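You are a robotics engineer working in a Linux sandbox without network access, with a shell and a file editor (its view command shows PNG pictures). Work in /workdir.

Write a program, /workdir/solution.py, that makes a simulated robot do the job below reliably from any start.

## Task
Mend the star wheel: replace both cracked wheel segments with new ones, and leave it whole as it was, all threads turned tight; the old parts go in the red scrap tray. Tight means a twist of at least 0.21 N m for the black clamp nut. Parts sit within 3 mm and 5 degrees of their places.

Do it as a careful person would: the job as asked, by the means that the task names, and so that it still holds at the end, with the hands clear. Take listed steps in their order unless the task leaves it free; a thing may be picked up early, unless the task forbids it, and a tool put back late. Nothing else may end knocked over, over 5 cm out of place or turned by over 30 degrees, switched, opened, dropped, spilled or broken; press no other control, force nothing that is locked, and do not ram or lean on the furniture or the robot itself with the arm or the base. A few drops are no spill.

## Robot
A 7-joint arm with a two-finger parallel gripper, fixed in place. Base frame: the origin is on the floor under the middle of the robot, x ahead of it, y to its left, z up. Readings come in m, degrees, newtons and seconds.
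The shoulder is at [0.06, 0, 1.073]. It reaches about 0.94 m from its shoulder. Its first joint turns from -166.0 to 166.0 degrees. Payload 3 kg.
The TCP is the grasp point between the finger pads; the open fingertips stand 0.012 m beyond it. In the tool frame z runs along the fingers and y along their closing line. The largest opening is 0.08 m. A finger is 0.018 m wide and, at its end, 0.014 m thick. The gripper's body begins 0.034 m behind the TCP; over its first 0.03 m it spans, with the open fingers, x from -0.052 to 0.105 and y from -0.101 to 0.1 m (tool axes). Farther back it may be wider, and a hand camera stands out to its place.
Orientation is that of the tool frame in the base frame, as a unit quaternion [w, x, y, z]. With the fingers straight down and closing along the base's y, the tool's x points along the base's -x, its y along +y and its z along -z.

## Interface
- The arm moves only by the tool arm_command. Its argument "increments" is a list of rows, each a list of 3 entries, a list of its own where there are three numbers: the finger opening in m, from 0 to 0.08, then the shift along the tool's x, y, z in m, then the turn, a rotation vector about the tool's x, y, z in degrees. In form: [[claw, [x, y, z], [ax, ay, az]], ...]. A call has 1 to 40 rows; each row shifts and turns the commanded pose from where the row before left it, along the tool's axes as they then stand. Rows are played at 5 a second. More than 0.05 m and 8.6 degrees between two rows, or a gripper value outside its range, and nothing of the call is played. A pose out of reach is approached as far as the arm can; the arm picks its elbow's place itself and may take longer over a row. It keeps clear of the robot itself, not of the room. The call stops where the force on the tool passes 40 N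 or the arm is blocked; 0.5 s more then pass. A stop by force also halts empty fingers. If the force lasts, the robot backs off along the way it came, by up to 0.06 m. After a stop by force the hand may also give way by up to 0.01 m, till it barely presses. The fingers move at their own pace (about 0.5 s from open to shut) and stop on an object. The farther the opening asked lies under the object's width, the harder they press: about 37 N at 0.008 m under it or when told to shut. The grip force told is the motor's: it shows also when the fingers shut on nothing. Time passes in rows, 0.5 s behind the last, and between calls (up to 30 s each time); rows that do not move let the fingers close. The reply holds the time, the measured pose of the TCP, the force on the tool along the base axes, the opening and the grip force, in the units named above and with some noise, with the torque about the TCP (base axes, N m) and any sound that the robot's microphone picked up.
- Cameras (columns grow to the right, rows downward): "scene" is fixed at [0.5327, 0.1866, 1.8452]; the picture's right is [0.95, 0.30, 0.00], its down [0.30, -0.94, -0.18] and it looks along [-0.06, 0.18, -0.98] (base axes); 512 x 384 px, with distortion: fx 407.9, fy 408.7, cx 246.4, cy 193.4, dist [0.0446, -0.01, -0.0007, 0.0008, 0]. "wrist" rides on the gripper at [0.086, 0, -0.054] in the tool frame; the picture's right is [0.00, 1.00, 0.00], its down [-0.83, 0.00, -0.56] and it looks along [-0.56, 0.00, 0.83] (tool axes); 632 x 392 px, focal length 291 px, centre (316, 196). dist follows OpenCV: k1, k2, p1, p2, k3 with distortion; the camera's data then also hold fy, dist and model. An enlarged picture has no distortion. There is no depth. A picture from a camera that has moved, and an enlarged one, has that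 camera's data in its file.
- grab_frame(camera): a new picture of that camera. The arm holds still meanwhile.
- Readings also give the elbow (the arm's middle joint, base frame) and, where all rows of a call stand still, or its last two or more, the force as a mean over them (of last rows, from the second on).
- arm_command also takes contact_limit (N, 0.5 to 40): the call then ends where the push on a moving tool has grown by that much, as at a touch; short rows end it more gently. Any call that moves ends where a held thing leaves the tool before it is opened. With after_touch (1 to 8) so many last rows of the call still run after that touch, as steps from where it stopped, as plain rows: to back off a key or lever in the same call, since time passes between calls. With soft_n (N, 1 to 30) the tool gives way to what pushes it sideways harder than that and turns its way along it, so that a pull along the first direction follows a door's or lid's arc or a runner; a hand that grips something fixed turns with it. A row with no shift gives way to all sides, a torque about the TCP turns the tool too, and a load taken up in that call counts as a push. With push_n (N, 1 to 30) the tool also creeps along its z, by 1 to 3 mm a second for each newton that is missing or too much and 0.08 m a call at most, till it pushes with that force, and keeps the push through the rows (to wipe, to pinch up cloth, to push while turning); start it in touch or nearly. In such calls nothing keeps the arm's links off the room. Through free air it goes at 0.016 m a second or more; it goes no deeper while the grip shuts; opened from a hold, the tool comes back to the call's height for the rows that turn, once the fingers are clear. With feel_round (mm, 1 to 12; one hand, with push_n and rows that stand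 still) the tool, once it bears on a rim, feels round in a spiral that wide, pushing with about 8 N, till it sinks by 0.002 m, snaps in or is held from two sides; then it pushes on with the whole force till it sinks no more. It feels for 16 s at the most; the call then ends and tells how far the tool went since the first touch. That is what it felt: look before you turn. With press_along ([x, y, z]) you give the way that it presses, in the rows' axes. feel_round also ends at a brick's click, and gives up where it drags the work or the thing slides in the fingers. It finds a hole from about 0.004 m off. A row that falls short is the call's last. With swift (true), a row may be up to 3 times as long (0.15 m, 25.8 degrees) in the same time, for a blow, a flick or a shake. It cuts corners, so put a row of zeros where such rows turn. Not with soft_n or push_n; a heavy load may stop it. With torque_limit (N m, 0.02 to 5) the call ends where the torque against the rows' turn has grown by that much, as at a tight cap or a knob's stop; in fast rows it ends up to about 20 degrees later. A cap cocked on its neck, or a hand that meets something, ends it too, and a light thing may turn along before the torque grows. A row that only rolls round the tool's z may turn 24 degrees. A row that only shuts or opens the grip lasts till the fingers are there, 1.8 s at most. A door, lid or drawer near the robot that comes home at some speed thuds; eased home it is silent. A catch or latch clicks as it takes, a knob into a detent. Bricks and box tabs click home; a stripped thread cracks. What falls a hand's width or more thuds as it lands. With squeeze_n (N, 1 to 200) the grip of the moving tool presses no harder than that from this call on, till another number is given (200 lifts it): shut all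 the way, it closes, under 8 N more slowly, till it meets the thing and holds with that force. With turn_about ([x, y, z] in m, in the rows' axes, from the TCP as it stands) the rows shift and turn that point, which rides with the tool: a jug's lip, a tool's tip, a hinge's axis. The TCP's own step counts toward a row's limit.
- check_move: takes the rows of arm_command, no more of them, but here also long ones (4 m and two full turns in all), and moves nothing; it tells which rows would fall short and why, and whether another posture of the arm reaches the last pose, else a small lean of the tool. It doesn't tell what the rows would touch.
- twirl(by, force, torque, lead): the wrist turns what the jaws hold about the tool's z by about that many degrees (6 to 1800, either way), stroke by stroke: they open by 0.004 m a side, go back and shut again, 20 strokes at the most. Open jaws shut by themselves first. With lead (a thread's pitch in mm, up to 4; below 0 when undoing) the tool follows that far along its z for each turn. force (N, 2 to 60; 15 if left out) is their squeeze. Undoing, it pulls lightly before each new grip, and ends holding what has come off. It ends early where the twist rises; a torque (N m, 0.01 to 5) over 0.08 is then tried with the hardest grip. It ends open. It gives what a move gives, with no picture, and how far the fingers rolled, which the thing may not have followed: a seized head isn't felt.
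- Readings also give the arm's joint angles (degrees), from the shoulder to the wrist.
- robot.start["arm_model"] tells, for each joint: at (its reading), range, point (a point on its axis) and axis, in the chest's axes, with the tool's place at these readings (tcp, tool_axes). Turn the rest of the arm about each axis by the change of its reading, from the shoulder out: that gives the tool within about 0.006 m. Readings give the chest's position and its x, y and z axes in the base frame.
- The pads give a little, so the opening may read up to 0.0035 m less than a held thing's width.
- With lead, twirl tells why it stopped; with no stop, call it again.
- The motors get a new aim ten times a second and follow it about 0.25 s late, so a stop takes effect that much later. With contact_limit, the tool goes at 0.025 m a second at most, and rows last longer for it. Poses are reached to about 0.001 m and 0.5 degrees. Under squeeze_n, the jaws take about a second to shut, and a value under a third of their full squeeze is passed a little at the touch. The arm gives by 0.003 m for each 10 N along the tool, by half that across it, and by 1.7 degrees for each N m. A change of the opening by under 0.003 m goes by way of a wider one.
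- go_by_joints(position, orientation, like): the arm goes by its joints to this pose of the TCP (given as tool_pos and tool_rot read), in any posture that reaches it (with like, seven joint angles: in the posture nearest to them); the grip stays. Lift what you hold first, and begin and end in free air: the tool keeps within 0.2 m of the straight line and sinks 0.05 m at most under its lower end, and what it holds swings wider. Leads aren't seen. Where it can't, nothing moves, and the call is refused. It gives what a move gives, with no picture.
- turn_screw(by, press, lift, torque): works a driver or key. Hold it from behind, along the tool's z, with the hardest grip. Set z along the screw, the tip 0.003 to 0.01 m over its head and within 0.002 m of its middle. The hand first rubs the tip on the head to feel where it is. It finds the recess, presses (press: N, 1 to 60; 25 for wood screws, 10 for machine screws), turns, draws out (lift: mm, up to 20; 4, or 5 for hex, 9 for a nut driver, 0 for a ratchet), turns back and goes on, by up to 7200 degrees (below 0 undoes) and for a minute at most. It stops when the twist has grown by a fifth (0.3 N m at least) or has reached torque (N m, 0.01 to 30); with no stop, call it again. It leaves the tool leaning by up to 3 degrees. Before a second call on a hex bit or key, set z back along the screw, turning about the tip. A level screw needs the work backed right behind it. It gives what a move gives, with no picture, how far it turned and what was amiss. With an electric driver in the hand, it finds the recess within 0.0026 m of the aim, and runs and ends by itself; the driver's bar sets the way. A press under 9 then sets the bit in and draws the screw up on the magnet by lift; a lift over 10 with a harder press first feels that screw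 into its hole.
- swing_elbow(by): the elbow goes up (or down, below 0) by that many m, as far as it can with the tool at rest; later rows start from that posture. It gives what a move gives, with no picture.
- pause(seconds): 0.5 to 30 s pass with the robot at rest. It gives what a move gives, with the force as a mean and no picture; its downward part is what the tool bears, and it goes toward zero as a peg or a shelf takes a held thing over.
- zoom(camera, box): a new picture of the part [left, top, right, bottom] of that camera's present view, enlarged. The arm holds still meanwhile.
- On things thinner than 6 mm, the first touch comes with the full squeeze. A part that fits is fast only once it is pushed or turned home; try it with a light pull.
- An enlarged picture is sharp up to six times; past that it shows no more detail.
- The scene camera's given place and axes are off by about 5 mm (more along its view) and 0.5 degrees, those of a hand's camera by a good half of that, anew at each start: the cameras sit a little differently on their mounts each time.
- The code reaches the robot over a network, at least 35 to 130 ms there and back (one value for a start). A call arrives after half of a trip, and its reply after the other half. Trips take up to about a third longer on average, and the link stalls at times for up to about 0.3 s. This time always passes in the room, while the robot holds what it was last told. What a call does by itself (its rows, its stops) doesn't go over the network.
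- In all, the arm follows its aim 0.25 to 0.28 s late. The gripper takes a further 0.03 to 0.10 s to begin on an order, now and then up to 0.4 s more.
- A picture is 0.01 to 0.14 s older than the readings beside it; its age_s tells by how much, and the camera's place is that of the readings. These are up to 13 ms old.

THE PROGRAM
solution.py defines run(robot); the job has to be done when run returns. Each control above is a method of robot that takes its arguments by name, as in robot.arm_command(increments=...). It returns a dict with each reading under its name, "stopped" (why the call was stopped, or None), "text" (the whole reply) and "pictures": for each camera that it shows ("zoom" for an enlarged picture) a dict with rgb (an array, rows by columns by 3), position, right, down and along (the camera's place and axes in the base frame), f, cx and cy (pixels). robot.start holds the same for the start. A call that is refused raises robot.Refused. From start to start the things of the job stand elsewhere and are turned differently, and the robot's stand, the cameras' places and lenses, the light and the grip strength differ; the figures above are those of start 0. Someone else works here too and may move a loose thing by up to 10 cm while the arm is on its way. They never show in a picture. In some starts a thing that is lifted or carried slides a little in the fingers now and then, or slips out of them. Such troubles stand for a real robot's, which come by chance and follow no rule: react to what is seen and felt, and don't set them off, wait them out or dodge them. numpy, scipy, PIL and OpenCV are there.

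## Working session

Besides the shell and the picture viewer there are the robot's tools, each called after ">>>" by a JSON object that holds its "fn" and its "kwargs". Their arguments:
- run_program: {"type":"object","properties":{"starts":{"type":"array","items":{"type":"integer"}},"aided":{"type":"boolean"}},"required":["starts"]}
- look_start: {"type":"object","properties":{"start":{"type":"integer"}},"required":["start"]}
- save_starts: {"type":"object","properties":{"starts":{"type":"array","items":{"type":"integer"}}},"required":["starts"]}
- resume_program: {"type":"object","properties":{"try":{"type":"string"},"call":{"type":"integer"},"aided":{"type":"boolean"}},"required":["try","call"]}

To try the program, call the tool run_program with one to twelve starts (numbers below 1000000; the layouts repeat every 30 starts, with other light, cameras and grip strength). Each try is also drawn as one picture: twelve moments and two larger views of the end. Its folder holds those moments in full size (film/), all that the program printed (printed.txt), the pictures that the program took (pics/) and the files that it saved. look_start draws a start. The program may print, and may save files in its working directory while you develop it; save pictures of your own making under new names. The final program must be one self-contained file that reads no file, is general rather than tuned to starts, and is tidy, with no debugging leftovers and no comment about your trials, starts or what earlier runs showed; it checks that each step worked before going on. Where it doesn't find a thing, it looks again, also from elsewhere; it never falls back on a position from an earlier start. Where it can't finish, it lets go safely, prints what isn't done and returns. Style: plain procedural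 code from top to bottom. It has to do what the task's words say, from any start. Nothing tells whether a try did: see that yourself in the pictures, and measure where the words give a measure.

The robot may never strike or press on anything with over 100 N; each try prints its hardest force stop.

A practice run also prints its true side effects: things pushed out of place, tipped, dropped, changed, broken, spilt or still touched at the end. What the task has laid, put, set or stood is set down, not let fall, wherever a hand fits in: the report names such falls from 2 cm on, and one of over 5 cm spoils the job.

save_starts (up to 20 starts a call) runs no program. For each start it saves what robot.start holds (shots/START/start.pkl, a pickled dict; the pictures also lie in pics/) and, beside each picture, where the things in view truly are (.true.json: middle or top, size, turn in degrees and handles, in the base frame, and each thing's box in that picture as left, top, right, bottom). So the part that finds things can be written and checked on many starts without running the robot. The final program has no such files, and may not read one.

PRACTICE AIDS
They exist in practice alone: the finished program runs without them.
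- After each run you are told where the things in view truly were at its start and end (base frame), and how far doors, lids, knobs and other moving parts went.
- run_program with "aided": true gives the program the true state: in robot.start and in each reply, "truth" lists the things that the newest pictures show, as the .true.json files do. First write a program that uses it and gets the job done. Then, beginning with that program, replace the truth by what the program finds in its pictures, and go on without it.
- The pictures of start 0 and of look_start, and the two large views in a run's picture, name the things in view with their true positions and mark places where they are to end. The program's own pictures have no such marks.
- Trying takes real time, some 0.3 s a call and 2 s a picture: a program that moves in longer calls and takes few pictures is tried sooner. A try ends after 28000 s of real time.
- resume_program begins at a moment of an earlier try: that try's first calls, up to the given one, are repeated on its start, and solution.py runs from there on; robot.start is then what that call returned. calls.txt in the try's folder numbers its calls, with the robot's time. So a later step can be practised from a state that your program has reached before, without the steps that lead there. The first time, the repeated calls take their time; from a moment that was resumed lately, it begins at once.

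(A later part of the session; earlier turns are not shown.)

```bash
cd /workdir && cat src/c_vision.py
```

```text
# ---------------------------------------------------------------- seeing

def camera_pose(picture):
    pose = shift(*picture["position"])
    axes = np.column_stack([picture["right"], picture["down"], picture["along"]])
    pose[:3, :3] = Rotation.from_matrix(axes).as_matrix()
    return pose


def make_view(picture, on_hand):
    return SimpleNamespace(
        rgb=np.asarray(picture["rgb"], np.float32),
        focal=np.array([picture["f"], picture.get("fy", picture["f"])]),
        centre=np.array([picture["cx"], picture["cy"]]) - 0.5,
        dist=picture.get("dist", [0] * 5), fixed=camera_pose(picture),
        hand=tool() if on_hand else None, opening=arm.reading["width"])


def look(camera="wrist"):
    return make_view(arm.robot.grab_frame(camera=camera)["pictures"][camera], camera == "wrist")


def eye(view):
    return view.fixed if view.hand is None else view.hand @ arm.mount


def pixels(view, points):
    """Where points given in the camera's frame fall in its picture."""
    k1, k2, p1, p2, k3 = view.dist
    x, y = np.moveaxis(points[..., :2] / np.maximum(points[..., 2:], 0.002), -1, 0)
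    r2 = np.minimum(x * x + y * y, 2.0)
    gain = 1 + r2 * (k1 + r2 * (k2 + r2 * k3))
    return view.centre + view.focal * np.stack([x * gain + 2 * p1 * x * y + p2 * (r2 + 2 * x * x),
                                                y * gain + 2 * p2 * x * y + p1 * (r2 + 2 * y * y)], -1)


def project(view, points):
    return pixels(view, apply(inv(eye(view)), points))


def sample(image, spots, outside=0.0):
    return map_coordinates(image, [spots[..., 1], spots[..., 0]], order=1, cval=outside)


def hull_mask(view, bodies):
    """0 for the pixels in or right beside the hulls of these sets of points, else 1."""
    free = np.ones(view.rgb.shape[:2], np.float32)
    for body in bodies:
        local = apply(inv(eye(view)), body)
        local = local[local[:, 2] > 0.01]
        if len(local) > 2:
            cv2.fillConvexPoly(free, cv2.convexHull(pixels(view, local).round().astype(np.int32)), 0)
    return cv2.erode(free, np.ones((7, 7)))


def uncovered(view, things, level=0.0):
    """1 for the pixels covered neither by the fingers nor by what of these things tops the level."""
    bodies = [apply(thing.pose, solid.points) for thing in things for solid in SOLIDS[thing.kind]]
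    bodies = [body for body in bodies if body[:, 2].max() > level + 0.002]
    if view.hand is not None:
        bodies += [apply(view.hand, finger) for finger in fingers(view.opening)]
    return hull_mask(view, bodies)


def is_blue(rgb):
    return rgb[..., 2] - rgb[..., 0] > 0.33 * (rgb[..., 2] + rgb[..., 0] + 10)


def is_red(rgb):
    return rgb[..., 0] - rgb[..., 1] > 0.15 * (rgb[..., 0] + rgb[..., 1] + 10)


def is_black(rgb):
    return rgb.max(-1) < 0.55 * np.percentile(rgb.max(-1), 70)


def is_dark_spot(rgb):
    return rgb[..., 0] < 0.8 * cv2.medianBlur(rgb[..., 0].astype(np.uint8), 31)


# For each kind: the face that its colour fills, that colour, and the turns worth trying.
PATTERNS = {
    "segment": (segment_face, is_blue, range(0, 360, 6)),
    "plate": (hole_face, is_dark_spot, range(0, 120, 4)),
    "nut": (disc(0.016), is_black, [0]),
    "tray": (tray_face, is_red, range(0, 90, 5)),
}


def votes(views, colour, points, things=()):
    """From 1 where the views show this colour at the points to -1 where they don't; 0 if hidden."""
    total = seen = 0
    for view in views:
        spots, free = project(view, points), uncovered(view, things)
        total = total + sample(np.where(colour(view.rgb), free, -free), spots)
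        seen = seen + sample(free, spots)
    return total / np.maximum(seen, 1)


def grid(half_x, half_y, cell):
    xs, ys = (cell * np.arange(-round(half / cell), round(half / cell) + 1) for half in (half_x, half_y))
    return np.stack(np.meshgrid(xs, ys, [0.0], indexing="ij"), -1)[:, :, 0]


def match(chart, inside, around):
    """How well a pattern fits at each cell: coloured inside and not coloured around."""
    means = [cv2.filter2D(chart.astype(np.float32), -1, (mask / mask.sum()).astype(np.float32),
                          borderType=cv2.BORDER_CONSTANT) for mask in (inside, around)]
    return np.minimum(means[0], -means[1])


def candidates(kind, views, level, things):
    """Rough poses of the things of a kind that lie flat at this height, the likeliest first."""
    face, colour, yaws = PATTERNS[kind]
    cell, reach, margin = (0.005, 0.2, 0.02) if kind == "tray" else (0.0025, 0.12, 0.011)
    floor = at_height(world.wheel, level)
    cells = grid(0.45, 0.7, cell) + [0.1, 0, 0]
    body = OUTLINES[kind]
    height = body.high if kind == "plate" else (body.low + body.high) / 2
    chart = votes(views, colour, apply(raised(floor, height), cells), things)
    patch = grid(reach, reach, cell)
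    scores = []
    for yaw in yaws:
        depth = face(apply(MIDDLES[kind] @ turn("z", -yaw), patch)[..., :2])
        scores.append(match(chart, depth < -0.001, abs(depth - margin) < 0.006))
    best, turns = np.max(scores, 0), np.argmax(scores, 0)
    poses = []
    while best.max() > 0.2 and len(poses) < 8:
        peak = np.unravel_index(best.argmax(), best.shape)
        poses.append(floor @ shift(*cells[peak]) @ turn("z", yaws[turns[peak]]) @ inv(MIDDLES[kind]))
        best[norm(cells - cells[peak], axis=-1) < 0.025] = 0
    return poses


def contrast(kind, rgb):
    """A grey picture in which this kind of thing is bright, and the least step that counts."""
    if kind == "nut":
        image, least = -np.log(rgb.max(-1) + 15), 0.1
    elif kind == "plate":
        image, least = rgb[..., 0], 5
    elif kind == "tray":
        image, least = rgb[..., 0] - rgb[..., 1], 15
    else:
        image, least = rgb[..., 2] - rgb[..., 0], 15
    return cv2.GaussianBlur(image, (0, 0), 0.8), least


def find_edges(kind, view, to_camera, free, span):
    """Look across the thing's expected outline, span pixels each way, for its real edge.

    Gives the outline's points, their edge pixels, the edges' normals, and how many were in sight.
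    """
    body, camera = OUTLINES[kind], inv(to_camera)[:3, 3]
    facing = ((camera[:2] - body.outline) * body.normals).sum(1) > 0
    bore = norm(body.outline, axis=1) < 0.008
    points = np.c_[body.outline, np.where(facing & ~bore & (kind != "plate"), body.low, body.high)]
    normals = np.c_[body.normals, np.zeros(len(points))]
    spots = pixels(view, apply(to_camera, points))
    tangent = pixels(view, apply(to_camera, points + 0.0005 * np.cross([0, 0, 1], normals))) - spots
    across = tangent[:, ::-1] * [1, -1] / np.maximum(norm(tangent, axis=1, keepdims=True), 1e-9)
    beside = points + 0.0015 * normals
    across *= np.sign(((pixels(view, apply(to_camera, beside)) - spots) * across).sum(1))[:, None]

    sight = (camera - beside) / norm(camera - beside, axis=1, keepdims=True)
    rays = beside + np.arange(0.002, 0.08, 0.003)[:, None, None] * sight
    in_sight = sample(free, spots) > 0.9
    for solid in SOLIDS["plate"][1:] if kind == "plate" else [body]:
        in_sight &= bore | (solid_distance(solid, rays).min(0) > 0)

    image, least = contrast(kind, view.rgb)
    offsets = np.arange(-span - 1.5, span + 1.6, 0.5)
    probes = spots[:, None] + offsets[:, None] * across[:, None]
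    profile = sample(image, probes, np.nan)
    steps = np.nan_to_num(profile[:, :-4] - profile[:, 4:]) * (sample(free, probes[:, 2:-2]) > 0.9)
    either_way = norm(body.outline, axis=1) > 0.06 if kind == "plate" else bore
    steps[either_way] = abs(steps[either_way])
    peak = steps.argmax(1)
    found = in_sight & (steps.max(1) > least) & (peak > 0) & (peak < steps.shape[1] - 1)
    before, top, after = (steps[found, peak[found] + k] for k in (-1, 0, 1))
    offset = offsets[peak[found] + 2] + 0.25 * (before - after) / np.minimum(before - 2 * top + after, -1e-6)
    return points[found], spots[found] + offset[:, None] * across[found], across[found], in_sight.sum()


def fit_outline(kind, views, to_camera, leeway, spans, things=(), level=0.0):
    """Fit the numbers that to_camera(numbers, view) takes, so that the outline meets its edges.

    Gives the numbers, the share of the outline in sight that met an edge, and that many points.
    """
    leeway = np.array(leeway)
    numbers = np.zeros(len(leeway))
    masks = [uncovered(view, things, level) for view in views]
    for span in spans:
        edges = [find_edges(kind, view, to_camera(numbers, view), free, span)
                 for view, free in zip(views, masks)]

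        def misses(trial):
            return np.concatenate([((pixels(view, apply(to_camera(trial, view), points)) - spots) * across).sum(1)
                                   for view, (points, spots, across, _) in zip(views, edges)])

        numbers = least_squares(lambda trial: np.r_[misses(trial), 0.3 * trial / leeway], numbers,
                                loss="cauchy", f_scale=max(0.4, span / 6), x_scale=leeway).x
    depth = np.mean([(to_camera(numbers, view) @ MIDDLES.get(kind, shift()))[2, 3] for view in views])
    met = (abs(misses(numbers)) < (2.5 if kind == "tray" else 1 + 0.0004 * views[0].focal[0] / max(depth, 0.1))).sum()
    return numbers, met / max(1, sum(edge[3] for edge in edges)), met


def is_sure(kind, share, count):
    return share > 0.55 and count > 0.2 * len(OUTLINES[kind].outline)


def refine(kind, views, pose, things):
    """The exact pose of a thing that lies flat near this pose, and its support: 0 if not there."""
    pivot = MIDDLES[kind]

    def moved(numbers):
        return pose @ pivot @ twist([*numbers[:2], 0, 0, 0, numbers[2]]) @ inv(pivot)

    numbers, share, count = fit_outline(kind, views, lambda numbers, view: inv(eye(view)) @ moved(numbers),
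                                        [0.01, 0.01, 0.1], (10, 6, 3, 2), things, middle(kind, pose)[2])
    dbg("refine", kind, round(share, 2), count, numbers)
    return moved(numbers), share * count * is_sure(kind, share, count)


def detect(kind, views, things):
    """The poses of the things of a kind on the bench, other than these things."""
    fits = [refine(kind, views, pose @ turn("z", spin), things) for spin in ((0, 90) if kind == "tray" else (0,))
            for pose in candidates(kind, views, bench_height(), things)]
    poses = []
    for pose, support in sorted(fits, key=lambda fit: -fit[1]):
        apart = 0.025 if kind == "nut" else 0.055
        if support and all(norm(middle(kind, pose) - middle(kind, other)) > apart for other in poses):
            poses.append(pose)
    return poses


def own_colour(kind, rgb):
    if kind == "plate":
        return ~(is_blue(rgb) | is_red(rgb) | is_black(rgb))
    return PATTERNS[kind][1](rgb)


def silhouette_marks(kind, views, poses, width):
    """For each pose, up to 1: whether its silhouette has the part's colour inside and an edge all round."""
    body = OUTLINES[kind]
    chosen = np.flatnonzero((norm(body.outline, axis=1) > 0.06) | (kind != "plate"))
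    chosen = chosen[norm(body.outline[chosen], axis=1) > 0.008]
    chosen = np.tile(chosen[np.linspace(0, len(chosen), 40, endpoint=False).astype(int)], 2)
    on_top = np.arange(80) >= 40
    rims = np.c_[body.outline[chosen], np.where(on_top, body.high, body.low)]
    sides, caps = np.c_[body.normals[chosen], 0 * on_top], np.outer(np.where(on_top, 1, -1), [0, 0, 1])
    total = 0
    for view in views:
        to_camera = inv(eye(view)) @ poses
        sight = inv(to_camera)[:, None, :3, 3] - rims
        on_edge = ((sight * sides).sum(-1) > 0) != ((sight * caps).sum(-1) > 0)
        inner, outer = (pixels(view, apply(to_camera, rims + way * (sides + caps))[on_edge]) for way in (-width, width))
        image, least = contrast(kind, view.rgb)
        free = uncovered(view, [])
        own = sample(np.where(own_colour(kind, view.rgb), free, -free), inner)
        step = np.minimum(abs(sample(image, inner) - sample(image, outer)) / (3 * least), 1)
        marks = np.zeros(on_edge.shape)
        marks[on_edge] = np.where(own > 0, own * step * sample(free, outer), own)
        total = total + marks.sum(1) / np.maximum(on_edge.sum(1), 1)
    return total / len(views)


def search_pose(part, views, spot):
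    """The pose near a spot, at any tilt, on the bench or on the wheel, that the views bear out best."""
    kind, things, random = part.kind, others(part), np.random.default_rng(0)
    pivot = raised(MIDDLES[kind], (OUTLINES[kind].low + OUTLINES[kind].high) / 2)
    size, tilt = (0.014, 1.0) if kind == "nut" else (0.07, 0.2)

    def marks(poses, width):
        is_free = distance((poses @ pivot)[:, :3, 3], things) > 0
        return np.where(is_free, silhouette_marks(kind, views, poses, min(width, size / 3)), -1)

    centre = laid_flat(kind, part.pose, 0) @ pivot
    centre[:2, 3] = spot[:2]
    poses = centre @ twist(random.standard_t(2, (40000, 6)) * [0.025, 0.025, 0, tilt, tilt, 0.4]) @ inv(pivot)
    rests = random.choice([BENCH, 0.008], len(poses)) + random.uniform(0, 0.02, len(poses)) + world.wheel[2, 3]
    poses[:, 2, 3] += rests - apply(poses, OUTLINES[kind].points[::8])[..., 2].min(1)
    poses = poses[np.argsort(-marks(poses, 0.008))]
    for width, count in zip(np.geomspace(0.008, 0.001, 16), np.geomspace(200, 5, 16).astype(int)):
        steps = random.normal(size=(count, 60, 6)) * random.uniform(0, width, (count, 60, 1))
        steps[..., 3:] /= size
        steps[:, 0] = 0
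        trials = (poses[:count, None] @ pivot @ twist(steps.reshape(-1, 6)).reshape(count, 60, 4, 4) @ inv(pivot))
        scores = marks(trials.reshape(-1, 4, 4), width).reshape(count, 60)
        poses = trials[np.arange(count), scores.argmax(1)][np.argsort(-scores.max(1))]
    if kind == "nut":
        return max((poses[0] @ pivot @ turn("x", flip) @ inv(pivot) for flip in (0, 180)),
                   key=lambda pose: shows_boss(views, pose))
    return poses[0]


def shows_boss(views, pose):
    """Up to 1 where the grey boss of a nut at this pose is seen, down to -1 where it is missed."""
    facing = [view for view in views if (inv(pose) @ eye(view))[2, 3] < 0]
    return -votes(facing, is_black, ring_points(pose, [0.0075], range(0, 360, 20), 0)).mean() if facing else 0


def check_in_hand(part):
    """Look how the held part sits between the fingers now. False if that can't be made out."""
    view = look()
    alike = [thing for thing in others(part) if thing.kind == part.kind]
    leeway = [0.004, 0.0005, 0.004] + ([0.002, 0.03, 0.002] if part.kind == "nut" else [0.02, 0.1, 0.05])
    for spans in ((6, 3, 2), (24, 16, 10, 6, 3, 2)):
        numbers, share, count = fit_outline(
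            part.kind, [view], lambda numbers, _: inv(arm.mount) @ twist(numbers) @ part.in_hand,
            leeway, spans, alike)
        dbg("in hand", part.kind, round(share, 2), count, numbers[:3] * 1000, np.degrees(numbers[3:]))
        if is_sure(part.kind, share, count):
            part.in_hand = twist(numbers) @ part.in_hand
            return True
    return False
```

```bash
cd /workdir && cat src/d_survey.py
```

```text
# ---------------------------------------------------------------- finding the work

def spot_wheel(views):
    """The rough place of the blue ring with its grey middle, or None."""
    cells = grid(0.65, 0.95, 0.006) + [0.4, 0, 0]
    radius = norm(grid(0.17, 0.17, 0.006), axis=-1)
    ring, around = abs(radius - 0.093) < 0.012, (radius < 0.072) | (abs(radius - 0.146) < 0.012)
    best, place = 0.3, None
    for height in np.arange(0.6, 1.0, 0.01):
        scores = [match(votes([view], is_blue, cells + [0, 0, height]), ring, around) for view in views]
        score = np.maximum(scores, 0).sum(0)
        if score.max() > best:
            best, place = score.max(), cells[np.unravel_index(score.argmax(), score.shape)] + [0, 0, height]
    return None if place is None else shift(*place - [0, 0, SEGMENT_THICKNESS])


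def ring_points(wheel, radii, angles, height):
    radii, angles = np.meshgrid(radii, np.radians(angles))
    return apply(wheel, np.stack([radii * np.cos(angles), radii * np.sin(angles), 0 * radii + height], -1))


def approach_wheel():
    """Bring the hand over the wheel, looking from other places if it is hidden."""
    start = arm.aim
    for swing in (0, 30, -30, 60, -60):
        if swing:
            move(shift(*SHOULDER) @ turn("z", swing) @ shift(*-SHOULDER) @ start)
        wheel = spot_wheel([look("scene"), look()])
        if wheel is None:
            continue
        move(shift(*wheel[:2, 3], start[2, 3]) @ turn("z", azimuth(wheel)) @ shift(-0.1) @ DOWN)
        views = [look("scene"), look()]
        wheel = spot_wheel(views)
        if wheel is None:
            continue
        angles = np.arange(360)
        teeth = votes(views[1:], is_blue, ring_points(wheel, [0.12], angles, SEGMENT_THICKNESS))[:, 0]
        wheel = wheel @ turn("z", np.degrees(np.angle(-teeth @ np.exp(12j * np.radians(angles)))) / 12)

        def moved(numbers):
            return wheel @ twist([*numbers[:3], 0, 0, numbers[3]])

        numbers, share, count = fit_outline(
            "wheel", views[1:], lambda numbers, view: inv(eye(view)) @ moved(numbers),
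            [0.01, 0.01, 0.02, 0.1], (12, 8, 5, 3))
        if is_sure("wheel", share, count):
            return moved(numbers)
    raise RuntimeError("the wheel was not found")


def measure_wheel():
    """Look at the wheel from all sides; that fixes both it and the hand camera's mount."""
    wheel = approach_wheel()
    over = shift(*wheel[:3, 3]) @ turn("z", azimuth(wheel))
    views = []
    for yaw, roll, height in ((-85, 0, 0.15), (0, 25, 0.15), (0, -25, 0.15), (0, 0, 0.24),
                              (90, 0, 0.15), (175, 0, 0.15)):
        goal = over @ turn("z", yaw) @ turn("x", roll) @ shift(-0.02, 0, height) @ DOWN
        if play([(0.08, pose) for pose in line(arm.aim, goal) + [goal] * 2]):
            views.append(look())

    def to_camera(numbers, view):
        return inv(eye(view) @ twist(numbers[4:])) @ wheel @ twist([*numbers[:3], 0, 0, numbers[3]])

    numbers, share, _ = fit_outline("wheel", views, to_camera,
                                    [0.01] * 3 + [0.05] + [0.004] * 3 + [0.006] * 3, (16, 10, 6, 3, 2))
    if len(views) < 4 or share < 0.6:
        raise RuntimeError("the wheel could not be measured")
    arm.mount = arm.mount @ twist(numbers[4:])
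    wheel = wheel @ twist([*numbers[:3], 0, 0, numbers[3]])

    def seam_darkness(yaw):
        points = ring_points(wheel, np.arange(0.085, 0.125, 0.002), yaw + 45 + np.array(SLOT_ANGLES), SEGMENT_THICKNESS)
        return sum(np.nanmean(sample(cv2.morphologyEx(view.rgb[..., 2], cv2.MORPH_BLACKHAT, np.ones((7, 7))),
                                     project(view, points), np.nan)) for view in views)

    def nut_darkness(yaw):
        return votes(views, is_black, ring_points(wheel, [0.036, 0.052], yaw + np.array(STUD_ANGLES), 0.04)).mean()

    seams = max((0, 30, 60), key=seam_darkness)
    world.wheel = wheel @ turn("z", max(seams + np.array(SLOT_ANGLES), key=nut_darkness))
    return views


def slot_pose(angle):
    return world.wheel @ turn("z", angle)


def plate_seat():
    return raised(world.wheel, SEGMENT_THICKNESS)


def nut_seat(angle):
    return world.wheel @ turn("z", angle) @ shift(STUD_CIRCLE, 0, SEGMENT_THICKNESS + PLATE_THICKNESS)


def is_cracked(views, pose):
    """Whether the segment at this pose bears the red dot of a cracked one."""
    points = ring_points(pose, np.arange(0.085, 0.128, 0.002), np.arange(-40, 41), SEGMENT_THICKNESS)
    return (votes(views, is_red, points[segment_face(apply(inv(pose), points)[..., :2]) < -0.002]) > 0.3).sum() > 12


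def find_leaflet(views):
    """The pose of the lower edge of the pale sheet that leans back behind the wheel."""
    slope = np.array([LEAFLET_DEPTH, 0, LEAFLET_HEIGHT]) / np.hypot(LEAFLET_DEPTH, LEAFLET_HEIGHT)
    foot = [(y, 0.0, 0, 1) for y in np.linspace(-0.2, 0.2, 21)]
    sides = [(side * LEAFLET_WIDTH / 2, up, -side, 0) for side in (-1, 1) for up in np.linspace(0.02, 0.2, 7)]
    y, up, inward_y, inward_up = np.array(foot + sides).T
    border = np.outer(y, [0, 1, 0]) + np.outer(up, slope)
    inward = np.outer(inward_y, [0, 1, 0]) + np.outer(inward_up, slope)
    warmths = [cv2.dilate(cv2.GaussianBlur((view.rgb[..., 0] + 10) / (view.rgb[..., 2] + 10), (0, 0), 1.5), None)
               for view in views]
    masks = [uncovered(view, [thing for thing in world.things if thing.kind != "leaflet"]) for view in views]

    def scores(poses, width):
        total = 0
        for view, warmth, free in zip(views, warmths, masks):
            inner, outer = (project(view, np.array([apply(pose, border + side * width * inward) for pose in poses]))
                            for side in (1, -1))
            step = np.clip(sample(warmth, inner) - sample(warmth, outer), -0.08, 0.08)
            total = total + (step * sample(free, inner) * sample(free, outer)).mean(1)
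        return total

    pose = world.wheel @ shift(0.25, 0, BENCH)
    for spread, yaws, width in ((grid(0.18, 0.3, 0.012), range(-24, 25, 4), 0.012),
                                (grid(0.02, 0.02, 0.004), range(-5, 6), 0.005)):
        turns = [turn("z", yaw) for yaw in yaws]
        poses = [pose @ shift(*offset) @ swing for offset in spread.reshape(-1, 3) for swing in turns]
        marks = scores(poses, width)
        pose = poses[marks.argmax()]
    dbg("leaflet", marks.max())
    return pose if marks.max() > 0.03 else None


# Places over the bench to look from: away from the robot, to the left, and the camera's heading.
VIEWPOINTS = [(-0.13, 0.3, 0), (-0.13, 0, 0), (-0.13, -0.3, 0), (0.08, 0, 90), (0.1, 0.25, -90),
              (0, 0.3, 90), (0.08, 0, -90), (0.05, 0.3, 180), (0.05, 0, 180), (0, -0.3, -90),
              (0.05, -0.3, 180), (-0.13, 0.5, 0), (-0.1, -0.2, 90), (-0.1, 0.2, -90)]


def viewpoints():
    hands = [world.wheel @ shift(x, y, BENCH + 0.33) @ turn("z", yaw) @ DOWN for x, y, yaw in VIEWPOINTS]
    return [hand for hand in hands if in_reach(hand)]


def look_from(hand):
    if not travel(hand):
        raise RuntimeError("the arm was stopped on its way")
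    return look()


def survey_bench():
    """Find the leaflet, the tray and the two new segments."""
    views, leaflet, spares = [], None, []
    for hand in viewpoints():
        views.append(look_from(hand))
        if len(views) < 3:
            continue
        if leaflet is None:
            leaflet = find_leaflet(views)
            if leaflet is not None:
                add_thing("leaflet", leaflet)
        if world.tray is None:
            for pose in detect("tray", views, world.things)[:1]:
                world.tray = add_thing("tray", pose)
        spares = [pose for pose in detect("segment", views, world.things) if not is_cracked(views, pose)]
        if leaflet is not None and world.tray and len(spares) >= 2:
            break
    if not world.tray or len(spares) < 2:
        raise RuntimeError("the tray and two new segments were not all found")
    return [add_thing("segment", pose, name="new segment") for pose in spares[:2]]


def look_round(spot):
    """Views of a spot from as many sides as the hand can get to."""
    over = shift(*spot[:2], bench_height()) @ turn("z", azimuth(shift(*spot)))
    hands = [over @ turn("z", yaw) @ shift(-0.03, 0, 0.22) @ DOWN for yaw in (-85, -20, 45, 110, 175)]
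    if yaw_and_lean(arm.aim)[0] > azimuth(over) + 45:
        hands.reverse()
    return [look_from(hand) for hand in hands if route(arm.aim, hand)]


def locate(thing, spot):
    """Look all round a spot for the thing, flat on the bench or askew, and note how it lies."""
    views = look_round(spot)
    if len(views) < 2:
        return False
    poses = detect(thing.kind, views, others(thing))
    if thing.kind == "tray":
        thing.pose = (poses + [thing.pose])[0]
        return bool(poses)
    poses.append(search_pose(thing, views, spot))
    marks = silhouette_marks(thing.kind, views, np.array(poses), 0.0015)
    dbg("locate", thing.name, len(views), marks, middle(thing.kind, poses[-1]), poses[-1][:3, 2])
    marks[:-1] += 0.1 * (poses[-1][2, 2] > 0)
    if marks.max() < 0.4:
        return False
    thing.pose = poses[marks.argmax()]
    thing.place = "askew" if marks.argmax() == len(poses) - 1 else "bench"
    return True


def likely_spots(thing):
    """Where the thing last was; then where its shape, and at last its colour, shows on the bench."""
    last, views = middle(thing.kind, thing.pose), []
    yield last
    for hand in sorted(viewpoints(), key=lambda hand: norm((hand @ shift(-0.05))[:2, 3] - last[:2])):
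        views.append(look_from(hand))
        for pose in detect(thing.kind, views[-3:], others(thing))[:1]:
            yield middle(thing.kind, pose)
    for pose in candidates(thing.kind, views, bench_height(), others(thing))[:4]:
        yield middle(thing.kind, pose)


def find_again(thing):
    print(f"Looking for the {thing.name}.")
    if not any(locate(thing, spot) for spot in likely_spots(thing)):
        raise RuntimeError(f"the {thing.name} was not found again")


def confirm(thing):
    """Look from here whether the thing lies where it should, and note its exact pose."""
    pose, support = refine(thing.kind, [look()], thing.pose, others(thing))
    if support:
        thing.pose = pose
    return bool(support)
```

```bash
cd /workdir && cat src/e_handling.py
```

```text
# ---------------------------------------------------------------- picking up and setting down

HOVER = 0.075


def list_grasps(holds, spins, plain_spins):
    """Hand poses in a part's frame, the best first; only plain ones are fit for assembly."""
    grasps = []
    for tilt in (0, 10, -10, 20, -20, 30, 40):
        height = 0.003 + 0.012 * np.cos(np.radians(tilt)) + 0.009 * abs(np.sin(np.radians(tilt)))
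        for pose, width, slack, rank in holds:
            for spin in spins:
                grasps.append(SimpleNamespace(
                    pose=pose @ turn("z", spin) @ shift(z=height) @ DOWN @ turn("y", tilt), width=width,
                    opening=width + slack + 0.0001 * abs(tilt), rank=rank + abs(tilt) / 5,
                    plain=rank < 2 and not tilt and spin in plain_spins))
    return sorted(grasps, key=lambda grasp: grasp.rank)


ACROSS = shift(0.0816) @ turn("z", 90)
GRASPS = {
    "segment": list_grasps(
        [(turn("z", angle) @ ACROSS, 0.050, 0.008, abs(angle) / 30) for angle in (0, 30, -30)]
        + [(turn("z", angle) @ shift(0.120), 0.0315, 0.010, 4) for angle in (15, -15)]
        + [(turn("z", side * 45) @ shift(0.120, -side * 0.008), 0.0155, 0.012, 5) for side in (1, -1)],
        (0, 180), (0, 180)),
    "plate": list_grasps([(shift(z=0.030), 0.018, 0.020, 0)], range(0, 360, 30), STUD_ANGLES),
    "nut": list_grasps([(shift(z=0.003), 0.029, 0.014, 0)], range(0, 360, 30), range(360)),
}


def leaning_grasps(nut):
    """Grasps on a nut however it lies, first those that point most nearly along its axis."""
    axis = nut.pose[:3, 2]
    spot = shift(*(nut.pose @ shift(z=0.0125))[:3, 3] + [0, 0, 0.007])
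    spot = at_height(spot, max(spot[2, 3], lowest("nut", nut.pose) + 0.018))
    headings = np.degrees(np.arctan2(axis[1], axis[0])) + np.arange(0, 360, 15 if abs(axis[2]) > 0.97 else 180)
    hands = [raised(spot, rise) @ turn("z", heading) @ DOWN @ turn("y", lean)
             for rise in (0, 0.004 * max(axis[2], 0)) for heading in headings for lean in range(-25, 46, 5)]
    return [SimpleNamespace(pose=inv(nut.pose) @ hand, width=0.029, opening=0.043, plain=False)
            for hand in sorted(hands, key=lambda hand: round(hand[:3, 2] @ axis, 2))]


def backed(hand, by):
    return hand @ shift(z=-by)


def can_reach(part, pose, grasp):
    """Whether the open hand can come down to this grasp with the part at this pose."""
    hand = pose @ grasp.pose
    hands = [backed(hand, by) for by in (0, 0.02, 0.045, HOVER)] + [raised(backed(hand, HOVER), 0.05)]
    return (all(map(in_reach, hands))
            and hand_room(hands, grasp.opening, others(part), [make_thing(part.kind, pose)]) > 0)


def way_out(part, grasp):
    """The least sideways shift after which the part can be lifted straight up, or None."""
    things = others(part)
    hand = raised(part.pose @ grasp.pose, 0.004)

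    def load_room(hands):
        return distance(load_points(part.kind, inv(grasp.pose), hands), things).min()

    def is_clear(hands, room):
        return all(map(in_reach, hands)) and load_room(hands) > room and hand_room(hands, grasp.width, things) > 0

    room = min(0.003, load_room([hand]) - 0.001)
    on_top = middle(part.kind, part.pose)[2] > world.wheel[2, 3] - 0.01
    if on_top or is_clear([raised(hand, by) for by in np.arange(0, 0.13, 0.015)], room):
        return shift()
    headings = range(0, 360, 15)
    for length in np.arange(0.01, 0.16, 0.01):
        steps = {heading: shift(*(turn("z", heading) @ shift(length))[:3, 3]) for heading in headings}
        headings = [heading for heading in headings if is_clear([steps[heading] @ hand], room)]
        for heading in headings:
            if is_clear([raised(steps[heading] @ hand, by) for by in np.arange(0.05, 0.13, 0.015)], 0.007):
                return steps[heading]
    return None


def choose_grasp(part, wanted, shunned):
    """A wanted grasp if one is free, else any that gets the part out; with its way out. Or None."""
    grasps = sorted(wanted, key=lambda grasp: (grasp.rank, wrist_turn(part.pose @ grasp.pose))) + GRASPS[part.kind]
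    if part.kind == "nut":
        grasps = (grasps if part.pose[2, 2] > 0.9 else []) + leaning_grasps(part)
    for grasp in grasps:
        if all(gap(grasp.pose, bad.pose)[1] > 15 for bad in shunned) and can_reach(part, part.pose, grasp):
            aside = way_out(part, grasp)
            if aside is not None:
                return grasp, aside
    return None


def make_way(part, wanted):
    """Set aside the loose part that keeps the hand from this one."""
    spot, everything = middle(part.kind, part.pose), world.things
    movable = [thing for thing in others(part) if thing.kind in GRASPS
               and (thing.place == "bench" or thing.place == "wheel" and thing.kind == part.kind == "segment")]
    for blocker in sorted(movable, key=lambda thing: norm(middle(thing.kind, thing.pose) - spot))[:4]:
        world.things = others(blocker)
        is_in_the_way = choose_grasp(part, wanted, []) is not None
        world.things = everything
        if is_in_the_way:
            print(f"The {blocker.name} is in the way of the {part.name}.")
            return bring(blocker, lambda thing: park(thing, away_from=spot))
    raise RuntimeError(f"the hand can't get at the {part.name}")


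def is_holding():
    return arm.held is not None and abs(arm.reading["width"] - arm.held.grasp.width) < 0.006


def take_hold(part, grasp):
    """Note the part as held. One taken up askew has to be set down and gripped anew."""
    if part.place == "askew":
        grasp = SimpleNamespace(**{**vars(grasp), "plain": False})
    part.grasp, part.in_hand, arm.held = grasp, inv(grasp.pose), part


def let_go(part, pose, place):
    part.pose, part.place, arm.held = pose, place, None
    grip(part.grasp.opening)
    move(backed(arm.aim, 0.025), step=0.008)
    move(backed(arm.aim, HOVER - 0.025))


def pick_up(part, wanted):
    """Take the part in hand, by a wanted grasp where there is room for one."""
    shunned = []
    for _ in range(12):
        choice = choose_grasp(part, wanted, shunned)
        if choice is None:
            if not shunned:
                make_way(part, wanted)
            shunned = []
            continue
        grasp, aside = choice
        dbg("grasp", part.name, part.place, grasp.pose[:3, 3], grasp.pose[:3, 2], aside[:2, 3], part.pose[:3, 3])
        grip(grasp.opening)
        planned = part.pose
        if not travel(backed(planned @ grasp.pose, HOVER)):
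            continue
        if part.place != "askew" and not confirm(part):
            find_again(part)
            continue
        if gap(planned @ grasp.pose, part.pose @ grasp.pose)[0] > 0.004:
            continue
        hand = part.pose @ grasp.pose
        move(backed(hand, 0.03))
        settle(backed(hand, 0.03))
        if move(hand, step=0.005, contact_limit=5):
            grip(0.0)
            take_hold(part, grasp)
            if is_holding():
                if move(raised(hand, 0.004), step=0.002, contact_limit=15) and norm(aside[:3, 3]):
                    move(aside @ arm.aim, step=0.005, contact_limit=8)
                return move(raised(arm.aim, 0.035), step=0.005, contact_limit=15) and is_holding()
            arm.held = None
            grip(grasp.opening)
        elif part.place != "wheel":
            shunned.append(grasp)
        move(backed(hand, HOVER), step=0.02)
        if part.place == "askew":
            find_again(part)
    raise RuntimeError(f"the {part.name} could not be gripped")


def carry_over(part, pose, height):
    """Carry the held part to this height over a pose and look how it sits in the hand."""
    if not travel(raised(pose @ inv(part.in_hand), height)) or not is_holding():
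        return False
    return check_in_hand(part)


def set_down(part, pose, place):
    """Lower the held part until it rests at this pose, and let go."""
    hand = pose @ inv(part.in_hand)
    steps = line(arm.aim, raised(hand, 0.04)) + line(raised(hand, 0.04), raised(hand, 0.008), 0.005)
    steps += line(raised(hand, 0.008), raised(hand, -0.008), 0.002)
    touched = not play([(0.0, step) for step in steps], contact_limit=4)
    if touched and is_holding() and tool()[2, 3] - hand[2, 3] < 0.008:
        let_go(part, pose, place)
        return True
    move(raised(hand, 0.07), step=0.02)
    return False


def parking_poses(part):
    """Free places on the bench, the best first: roomy, well off wheel, leaflet and edge, yet near."""
    size = {"nut": 0.015, "plate": 0.08, "segment": 0.05}[part.kind]
    cells = grid(0.21, 0.54, 0.015).reshape(-1, 3) + [0, 0, BENCH]
    points = apply(world.wheel, cells)
    away = norm(cells[:, :2], axis=1)
    room = np.min([distance(points + [0, 0, 0.01], others(part)), away - 0.135,
                   tray_face(apply(inv(world.tray.pose), points)[:, :2])], axis=0) - size
    to_edge = cells[:, 0] - BENCH_EDGE - size
    to_leaflet = distance(points, [thing for thing in world.things if thing.kind == "leaflet"]) - size
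    merit = (np.minimum(room, 0.03 + size / 2) + 0.4 * np.minimum(to_edge, 0.09)
             + 0.8 * np.minimum(away, 0.255) + 0.3 * np.minimum(to_leaflet, 0.12)
             - 0.1 * away - 0.3 * np.maximum(norm(points[:, :2] - SHOULDER[:2], axis=1), 0.7))
    if part.kind == "nut":
        merit -= 0.04 * (cells[:, 1] > 0)
    for index in np.argsort(-merit):
        if room[index] > 0.015 and to_edge[index] > 0.02:
            poses = [world.wheel @ shift(*cells[index]) @ turn("z", yaw) @ inv(MIDDLES[part.kind])
                     for yaw in range(0, 360, 30)]
            yield from sorted(poses, key=lambda pose: wrist_turn(pose @ part.grasp.pose))


def release_pose(part, pose):
    """The pose on the bench as near to this one as the hand can lean; a nut then topples on."""
    hand = pose @ part.grasp.pose
    lean = np.degrees(np.arctan2(hand[2, 0], -hand[2, 2]))
    pose = hand @ turn("y", np.clip(lean, -25, 45) - lean) @ inv(part.grasp.pose)
    return raised(pose, bench_height() - lowest(part.kind, pose))


def is_parking_place(part, pose, wanted):
    return (can_reach(part, release_pose(part, pose), part.grasp)
            and any(can_reach(part, pose, grasp) for grasp in wanted)
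            and distance(body_points(part.kind, pose), others(part)).min() > 0.015)


def park(part, wanted=None, away_from=None):
    """Set the held part on the bench, where one of the wanted grasps can take it up again."""
    wanted = wanted or [grasp for grasp in GRASPS[part.kind] if grasp.plain]
    refused = []
    for pose in parking_poses(part):
        spot = middle(part.kind, pose)
        if any(norm(spot - bad) < 0.06 for bad in refused) or away_from is not None and norm(spot - away_from) < 0.25:
            continue
        if not is_parking_place(part, pose, wanted):
            continue
        carry_over(part, release_pose(part, pose), 0.07)
        if not is_holding():
            return False
        if set_down(part, release_pose(part, pose), "bench"):
            part.pose = pose
            if not (part.grasp.plain and confirm(part)):
                find_again(part)
            return True
        refused.append(spot)
        if len(refused) > 3 or not is_holding():
            return False
    raise RuntimeError(f"there is no free place for the {part.name}")


def recover(part):
    """Go and find a part that has left the fingers."""
    print(f"The {part.name} slipped out.")
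    arm.held = None
    part.pose = laid_flat(part.kind, part.pose, bench_height())
    move(backed(arm.aim, 0.06), step=0.02)
    grip(0.08)
    find_again(part)


def bring(part, deliver, wanted=None, prepare=None):
    """Pick a part up and deliver it. Take a new grip or find it again as often as needed.

    Whenever the part lies on the bench, prepare() gets its place ready first.
    """
    wanted = wanted or [grasp for grasp in GRASPS[part.kind] if grasp.plain]
    for _ in range(12):
        if arm.held and not is_holding():
            recover(part)
        if prepare and not arm.held and part.place == "bench":
            prepare()
        in_hand = is_holding() or pick_up(part, wanted)
        if in_hand and any(part.grasp is grasp for grasp in wanted) and deliver(part):
            return
        if is_holding():
            park(part, wanted)
    raise RuntimeError(f"the {part.name} could not be brought to its place")
```

```bash
cd /workdir && cat src/f_job.py; cat dev/build.py dev/drops.py dev/ed.py
```

```text
# ---------------------------------------------------------------- the nuts

NUT_OPENING = 0.04
THREAD_LENGTH = 0.0075


def nut_hand(angle):
    """The hand on a seated nut, midway in a stroke, with the knob beside the fingers."""
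    return min((nut_seat(angle) @ turn("z", spin) @ GRASPS["nut"][0].pose for spin in (0, 180)), key=wrist_turn)


def roll_from(hand, pose):
    step = inv(hand) @ pose
    return np.degrees(np.arctan2(step[1, 0], step[0, 0]))


def new_grip(hand):
    """Steps that open the fingers, swing them round the nut to this pose and shut them."""
    here = hand @ turn("z", roll_from(hand, arm.aim))
    swing = [here] + line(here, hand, swing=24) + [hand]
    return [(arm.claw, here)] + [(NUT_OPENING, pose) for pose in swing] + [(0.0, hand)]


def is_held_down(height):
    """Whether a light pull from this height has left the hand where it was."""
    return tool()[2, 3] - height < 0.0025 or arm.reading["contact_force"][2] < -3.5


def unscrew(nut, angle):
    """Undo a nut stroke by stroke until a light pull lifts it off its stud."""
    hand = nut_hand(angle)
    start = hand @ turn("z", STROKE)
    grip(NUT_OPENING)
    if not (travel(raised(start, 0.06)) and move(raised(start, 0.025)) and settle(raised(start, 0.025))
            and move(start, step=0.005, contact_limit=6)):
        raise RuntimeError("the fingers did not get round a nut")
    for stroke in range(50):
        start = hand @ turn("z", STROKE)
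        if stroke < 24:
            hand = raised(hand, THREAD_PITCH * 2 * STROKE / 360)
        end = hand @ turn("z", -STROKE)
        play(new_grip(start))
        if not play([(0.0, pose) for pose in line(start, raised(end, 0.004), swing=24)]):
            break
        if not is_held_down(hand[2, 3]):
            take_hold(nut, GRASPS["nut"][0])
            if move(raised(arm.aim, 0.045), step=0.005, contact_limit=8) or not is_holding():
                return
            arm.held = None
    raise RuntimeError("a nut did not come off")


def start_thread(nut, angle):
    """Set the held nut on its stud and turn it until the thread withstands a light pull."""
    pose = raised(nut_hand(angle) @ turn("z", -STROKE) @ inv(nut.grasp.pose), THREAD_LENGTH)
    for x, y in ((0, 0), (0, 0), (0.001, 0), (-0.001, 0)):
        carry_over(nut, pose, 0.05)
        slid, tipped = gap(nut.in_hand, inv(nut.grasp.pose))
        if not is_holding() or slid > 0.005 or tipped > 4:
            return False
        aim = shift(*pose[:3, :3] @ nut.grasp.pose[:3, :3] @ [x, y, 0]) @ pose
        hand = aim @ inv(nut.in_hand)
        move(raised(hand, 0.008), step=0.01)
        settle(raised(hand, 0.008))
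        if not move(raised(hand, -0.005), step=0.001, contact_limit=4) and is_holding():
            aim = raised(aim, tool()[2, 3] - hand[2, 3] - 0.0015)
            dbg("touch", tool()[2, 3] - hand[2, 3])
            play([(0.0, aim @ turn("z", -roll) @ inv(nut.in_hand)) for roll in range(0, 2 * STROKE + 1, 8)])
            pressed, height = arm.aim, tool()[2, 3]
            move(at_height(pressed, height + 0.004))
            if is_holding() and is_held_down(height):
                move(at_height(pressed, height))
                nut.pose, nut.place, arm.held = nut_seat(angle), "wheel", None
                grip(NUT_OPENING)
                return True
        move(raised(arm.aim, 0.055), step=0.01)
    return False


def turn_on(hand, by, swing, torque):
    """Take a new grip and turn the nut on. Gives the angle turned and whether the torque was met."""
    start = hand @ turn("z", -by / 2)
    if not play(new_grip(start)):
        raise RuntimeError("the fingers met something beside a nut")
    play([(0.0, pose) for pose in line(start, hand @ turn("z", by / 2), swing=swing)], torque_limit=torque)
    if abs(arm.reading["width"] - GRASPS["nut"][0].width) > 0.006:
        raise RuntimeError("a nut is no longer on its stud")
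    return roll_from(start, tool()), "torque" in (arm.reading["stopped"] or "")


def tighten(angle):
    """Run a started nut down and turn it tight, which two fresh grips in a row have to show."""
    turned, tight = 2 * STROKE, 0
    seated = False
    for _ in range(45):
        hand = raised(nut_hand(angle), max(0, THREAD_LENGTH - turned * THREAD_PITCH / 360))
        if seated:
            roll, seated = turn_on(hand, 60, 2.5, TIGHT)
            tight = tight + 1 if seated else 0
        else:
            roll, seated = turn_on(hand, 2 * STROKE, 12, 0.12)
        turned += roll
        if tight == 2:
            break
    grip(NUT_OPENING)
    move(raised(arm.aim, 0.06), step=0.02)
    dbg("turned", turned)
    if tight < 2 or turned * THREAD_PITCH / 360 < 0.8 * THREAD_LENGTH:
        raise RuntimeError("a nut did not go down tight on the plate")


# ---------------------------------------------------------------- segments and plate

def slot_grasps(segment, angle):
    """The grasps that fit at this place on the wheel: in the middle if the studs allow it."""
    for group in (GRASPS["segment"][:2], GRASPS["segment"][2:6]):
        fitting = [grasp for grasp in group if can_reach(segment, slot_pose(angle), grasp)]
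        if fitting:
            return fitting
    raise RuntimeError("the hand can't get at a segment's place")


def tray_poses(segment, grasp):
    """The free halves of the tray where this grasp can lay the segment; failing that, on top."""
    for level in (TRAY_FLOOR, TRAY_FLOOR + SEGMENT_THICKNESS):
        halves = [world.tray.pose @ turn("z", side) @ shift(-0.035, 0, level) for side in (90, -90)]
        free = [pose for pose in halves
                if distance(body_points("segment", raised(pose, 0.008)), others(segment)).min() > 0.001]
        if free:
            return sorted((pose for pose in free if can_reach(segment, pose, grasp)),
                          key=lambda pose: gap(segment.pose, pose)[1])
    return []


def shows_tray(view):
    """Whether the picture is red where the tray should be, and nowhere else."""
    expected = hull_mask(view, [apply(world.tray.pose, OUTLINES["tray"].points)]) == 0
    wrong = ((is_red(view.rgb) != expected) * uncovered(view, others(world.tray))).mean()
    dbg("tray", wrong)
    return wrong < 0.04


def put_in_tray(segment):
    for pose in tray_poses(segment, segment.grasp):
        carry_over(segment, pose, 0.08)
        if is_holding() and not shows_tray(look()):
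            if park(segment):
                find_again(world.tray)
            return False
        if is_holding() and set_down(segment, pose, "tray"):
            return True
        if not is_holding():
            break
    return False


def scrap(segment):
    bring(segment, put_in_tray, [grasp for grasp in GRASPS["segment"] if grasp.rank < 6 and tray_poses(segment, grasp)])


def put_in_place(part, pose, nudges):
    """Lower the held part over its pins or studs; where it catches, lift it and aim anew."""
    for nudge in nudges:
        seen = carry_over(part, pose, 0.05 + world.wheel[2, 3] - pose[2, 3])
        if not (seen and is_holding()):
            return False
        hand = pose @ nudge @ inv(part.in_hand)
        move(raised(hand, 0.021), step=0.01)
        settle(raised(hand, 0.021))
        move(raised(hand, -0.005), step=0.002, contact_limit=8)
        dbg("seat", part.name, (inv(pose) @ tool() @ part.in_hand)[:3, 3] * 1000)
        if is_holding() and tool()[2, 3] - hand[2, 3] < 0.003:
            let_go(part, pose, "wheel")
            return confirm(part) and is_in_place(part.kind, part.pose, pose)
        move(raised(hand, 0.05), step=0.01)
    return False


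def is_in_place(kind, found, pose):
    off, turned = gap(found @ MIDDLES[kind], pose @ MIDDLES[kind])
    return off < 0.0028 and (turned < 2 or kind != "segment")


def fit_segment(segment, angle):
    nudges = [shift(x, y) for x, y in ((0.0007, 0), (0.0014, 0), (0.0012, 0.001), (0.0012, -0.001), (0.0022, 0))]
    bring(segment, lambda part: put_in_place(part, slot_pose(angle), nudges), slot_grasps(segment, angle))


def shows_at(part, views, pose):
    """Whether the views show the part at this pose on the wheel."""
    cover = [thing for thing in others(part) if thing.place == "wheel" and part.kind == "segment"]
    found, support = refine(part.kind, views, pose, cover)
    return bool(support) and is_in_place(part.kind, found, pose)


def fill_slots(segments):
    """Fit each segment that is off its pins, until all four are seen in their places."""
    for _ in range(4):
        for angle, segment in segments.items():
            if segment.place != "wheel":
                fit_segment(segment, angle)
        if all(segment.place == "wheel" for segment in segments.values()):
            views = look_round(world.wheel[:3, 3])
            loose = [segment for angle, segment in segments.items() if not shows_at(segment, views, slot_pose(angle))]
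            if not loose:
                return
            find_again(loose[0])
    raise RuntimeError("the segments do not all lie on their pins")


def put_plate_on(plate):
    pose = min((plate_seat() @ turn("z", angle) for angle in STUD_ANGLES),
               key=lambda pose: wrist_turn(pose @ plate.grasp.pose))
    nudges = [shift(x, y) for x, y in ((0, 0), (0, 0), (0.001, 0), (-0.001, 0), (0, 0.001), (0, -0.001))]
    return put_in_place(plate, pose, nudges + [turn("z", 1), turn("z", -1)])


# ---------------------------------------------------------------- the job

def inspect(old):
    """Look the finished wheel and the tray over."""
    views = look_round(world.wheel[:3, 3])
    for part in world.things:
        if part.place == "wheel" and not shows_at(part, views, part.pose):
            raise RuntimeError(f"the {part.name} does not show in its place")
    if any(is_cracked(views, slot_pose(angle)) for angle in SLOT_ANGLES):
        raise RuntimeError("a cracked segment is still on the wheel")
    view = look_from(min(viewpoints(), key=lambda hand: norm((hand @ shift(-0.1))[:2, 3] - world.tray.pose[:2, 3])))
    for segment in old:
        if votes([view], is_blue, ring_points(segment.pose, [0.08], np.arange(-35, 36, 5), SEGMENT_THICKNESS)).mean() < 0:
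            raise RuntimeError("a cracked segment does not show in the tray")


def mend(steps_left):
    views = measure_wheel()
    add_thing("stand", world.wheel, "fixed")
    segments = {angle: add_thing("segment", slot_pose(angle), "wheel") for angle in SLOT_ANGLES}
    plate = add_thing("plate", plate_seat(), "wheel")
    nuts = {angle: add_thing("nut", nut_seat(angle), "wheel") for angle in STUD_ANGLES}
    slots = [angle for angle in SLOT_ANGLES if is_cracked(views, slot_pose(angle))]
    if len(slots) != 2:
        raise RuntimeError(f"{len(slots)} segments look cracked instead of two")
    spares = survey_bench()
    steps_left.pop(0)

    for angle, nut in nuts.items():
        unscrew(nut, angle)
        bring(nut, park)
    bring(plate, park)
    steps_left.pop(0)

    old = [segments[angle] for angle in slots]
    for segment in old:
        segment.name = "cracked segment"
        scrap(segment)
    steps_left.pop(0)

    spares.sort(key=lambda spare: norm(middle("segment", spare.pose) - world.wheel[:3, 3]))
    slots.sort(key=lambda angle: -norm(middle("segment", slot_pose(angle)) - middle("segment", spares[1].pose)))
    sound = {angle: segment for angle, segment in segments.items() if angle not in slots}
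    segments = dict(zip(slots, spares)) | sound
    bring(plate, put_plate_on, prepare=lambda: fill_slots(segments))
    steps_left.pop(0)

    for angle, nut in nuts.items():
        bring(nut, lambda part: start_thread(part, angle))
        tighten(angle)
    steps_left.pop(0)

    inspect(old)
    steps_left.pop(0)


def stand_down():
    """Set down whatever is in the hand, open it and lift it clear."""
    try:
        if is_holding():
            move(raised(arm.aim, 0.04), step=0.01, contact_limit=10)
            park(arm.held)
    except (RuntimeError, arm.robot.Refused):
        move(at_height(arm.aim, bench_height()), step=0.004, contact_limit=4)
    grip(min(0.08, arm.reading["width"] + 0.01))
    move(raised(arm.aim, 0.08), step=0.01, contact_limit=10)


def run(robot):
    arm.robot, arm.reading, arm.claw, arm.held = robot, robot.start, 0.08, None
    arm.aim = tool()
    arm.mount = inv(arm.aim) @ camera_pose(robot.start["pictures"]["wrist"])
    world.wheel, world.tray, world.things = None, None, []
    steps_left = ["find the parts", "take off the nuts and the plate", "put the cracked segments in the tray",
                  "fit the new segments and the plate", "put the nuts back and tighten them", "check the result"]
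    try:
        mend(steps_left)
        print("The wheel is mended, its nuts are tight and the cracked segments lie in the tray.")
    except (RuntimeError, robot.Refused) as trouble:
        print(f"Stopped because {trouble}. Not done: {'; '.join(steps_left)}.")
        stand_down()
import sys,glob,re
# build.py [clean] [x=extra.py] [replay=TRY:CALL]
a=sys.argv[1:]; s=''.join(open(f).read() for f in sorted(glob.glob('/workdir/src/[a-z]_*.py')))
if 'clean' in a:
    s=''.join(l for l in s.splitlines(True) if not l.lstrip().startswith('dbg(')).rstrip()+'\n'
else:
    for x in a:
        if x.startswith('x='): s+=open(x[2:]).read()
    rp=[x[7:].split(':') for x in a if x.startswith('replay=')]
    s+='\n_REPLAY=%r\n'%((f'/workdir/runs/{rp[0][0]}/rec.pkl',int(rp[0][1])) if rp else None,)+open('/workdir/dev/harness.py').read()
open('/workdir/solution.py','w').write(s)


# ======== injected drops (development only) ========
_play0, _take0 = play, take_hold
_D = {'rows': None, 'rng': None, 'n': 0, 'per': {}}
_P, _SEED, _KINDS, _MAX = 0.55, 1, ('nut', 'plate', 'segment'), 8
def take_hold(part, grasp):
    _take0(part, grasp)
    if _D['rng'] is None: _D['rng'] = np.random.default_rng(_SEED + int(world.wheel[0, 3] * 1e6))
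    r = _D['rng']; k = _D['per'].get(id(part), 0)
    _D['rows'] = int(r.integers(6, 36)) if r.random() < _P / (1 + 1.5 * k) and _D['n'] < _MAX and part.kind in _KINDS and part.place != 'askew' else None
def play(steps, **options):
    if arm.held and _D['rows'] is not None and is_holding():
        if len(steps) <= _D['rows']: _D['rows'] -= len(steps)
        elif 'contact_limit' in options and options['contact_limit'] < 15 and steps[-1][1][2, 3] < arm.aim[2, 3]: _D['rows'] = None
        else:
            k = _D['rows']; _D['rows'] = None; _D['n'] += 1; _D['per'][id(arm.held)] = _D['per'].get(id(arm.held), 0) + 1
            rest = (steps[k:] + [steps[-1]] * 2)[:2]
            print('DROP', arm.held.name, np.round(rest[0][1][:3, 3], 3))
            _play0(steps[:k] + [(arm.held.grasp.width + 0.012, p) for _, p in rest] + [(arm.held.grasp.width + 0.012, rest[-1][1])] * 2 + [(0.0, rest[-1][1])])
            arm.aim = tool(); return False
    return _play0(steps, **options)
def sub(f,a,b,n=1):
    import glob
    p=glob.glob('/workdir/src/'+f+'*')[0]; s=open(p).read(); assert s.count(a)>=1,(f,a); open(p,'w').write(s.replace(a,b) if n==0 else s.replace(a,b,n))
def put(f,name,new):
    """replace top-level function `name` by new text"""
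    import glob,re
    p=glob.glob('/workdir/src/'+f+'*')[0]; s=open(p).read()
    m=re.search(r'^def '+name+r'\(.*?(?=\n\n\n|\n*\Z)',s,re.S|re.M); assert m,name
    open(p,'w').write(s[:m.start()]+new.strip('\n')+s[m.end():])
```

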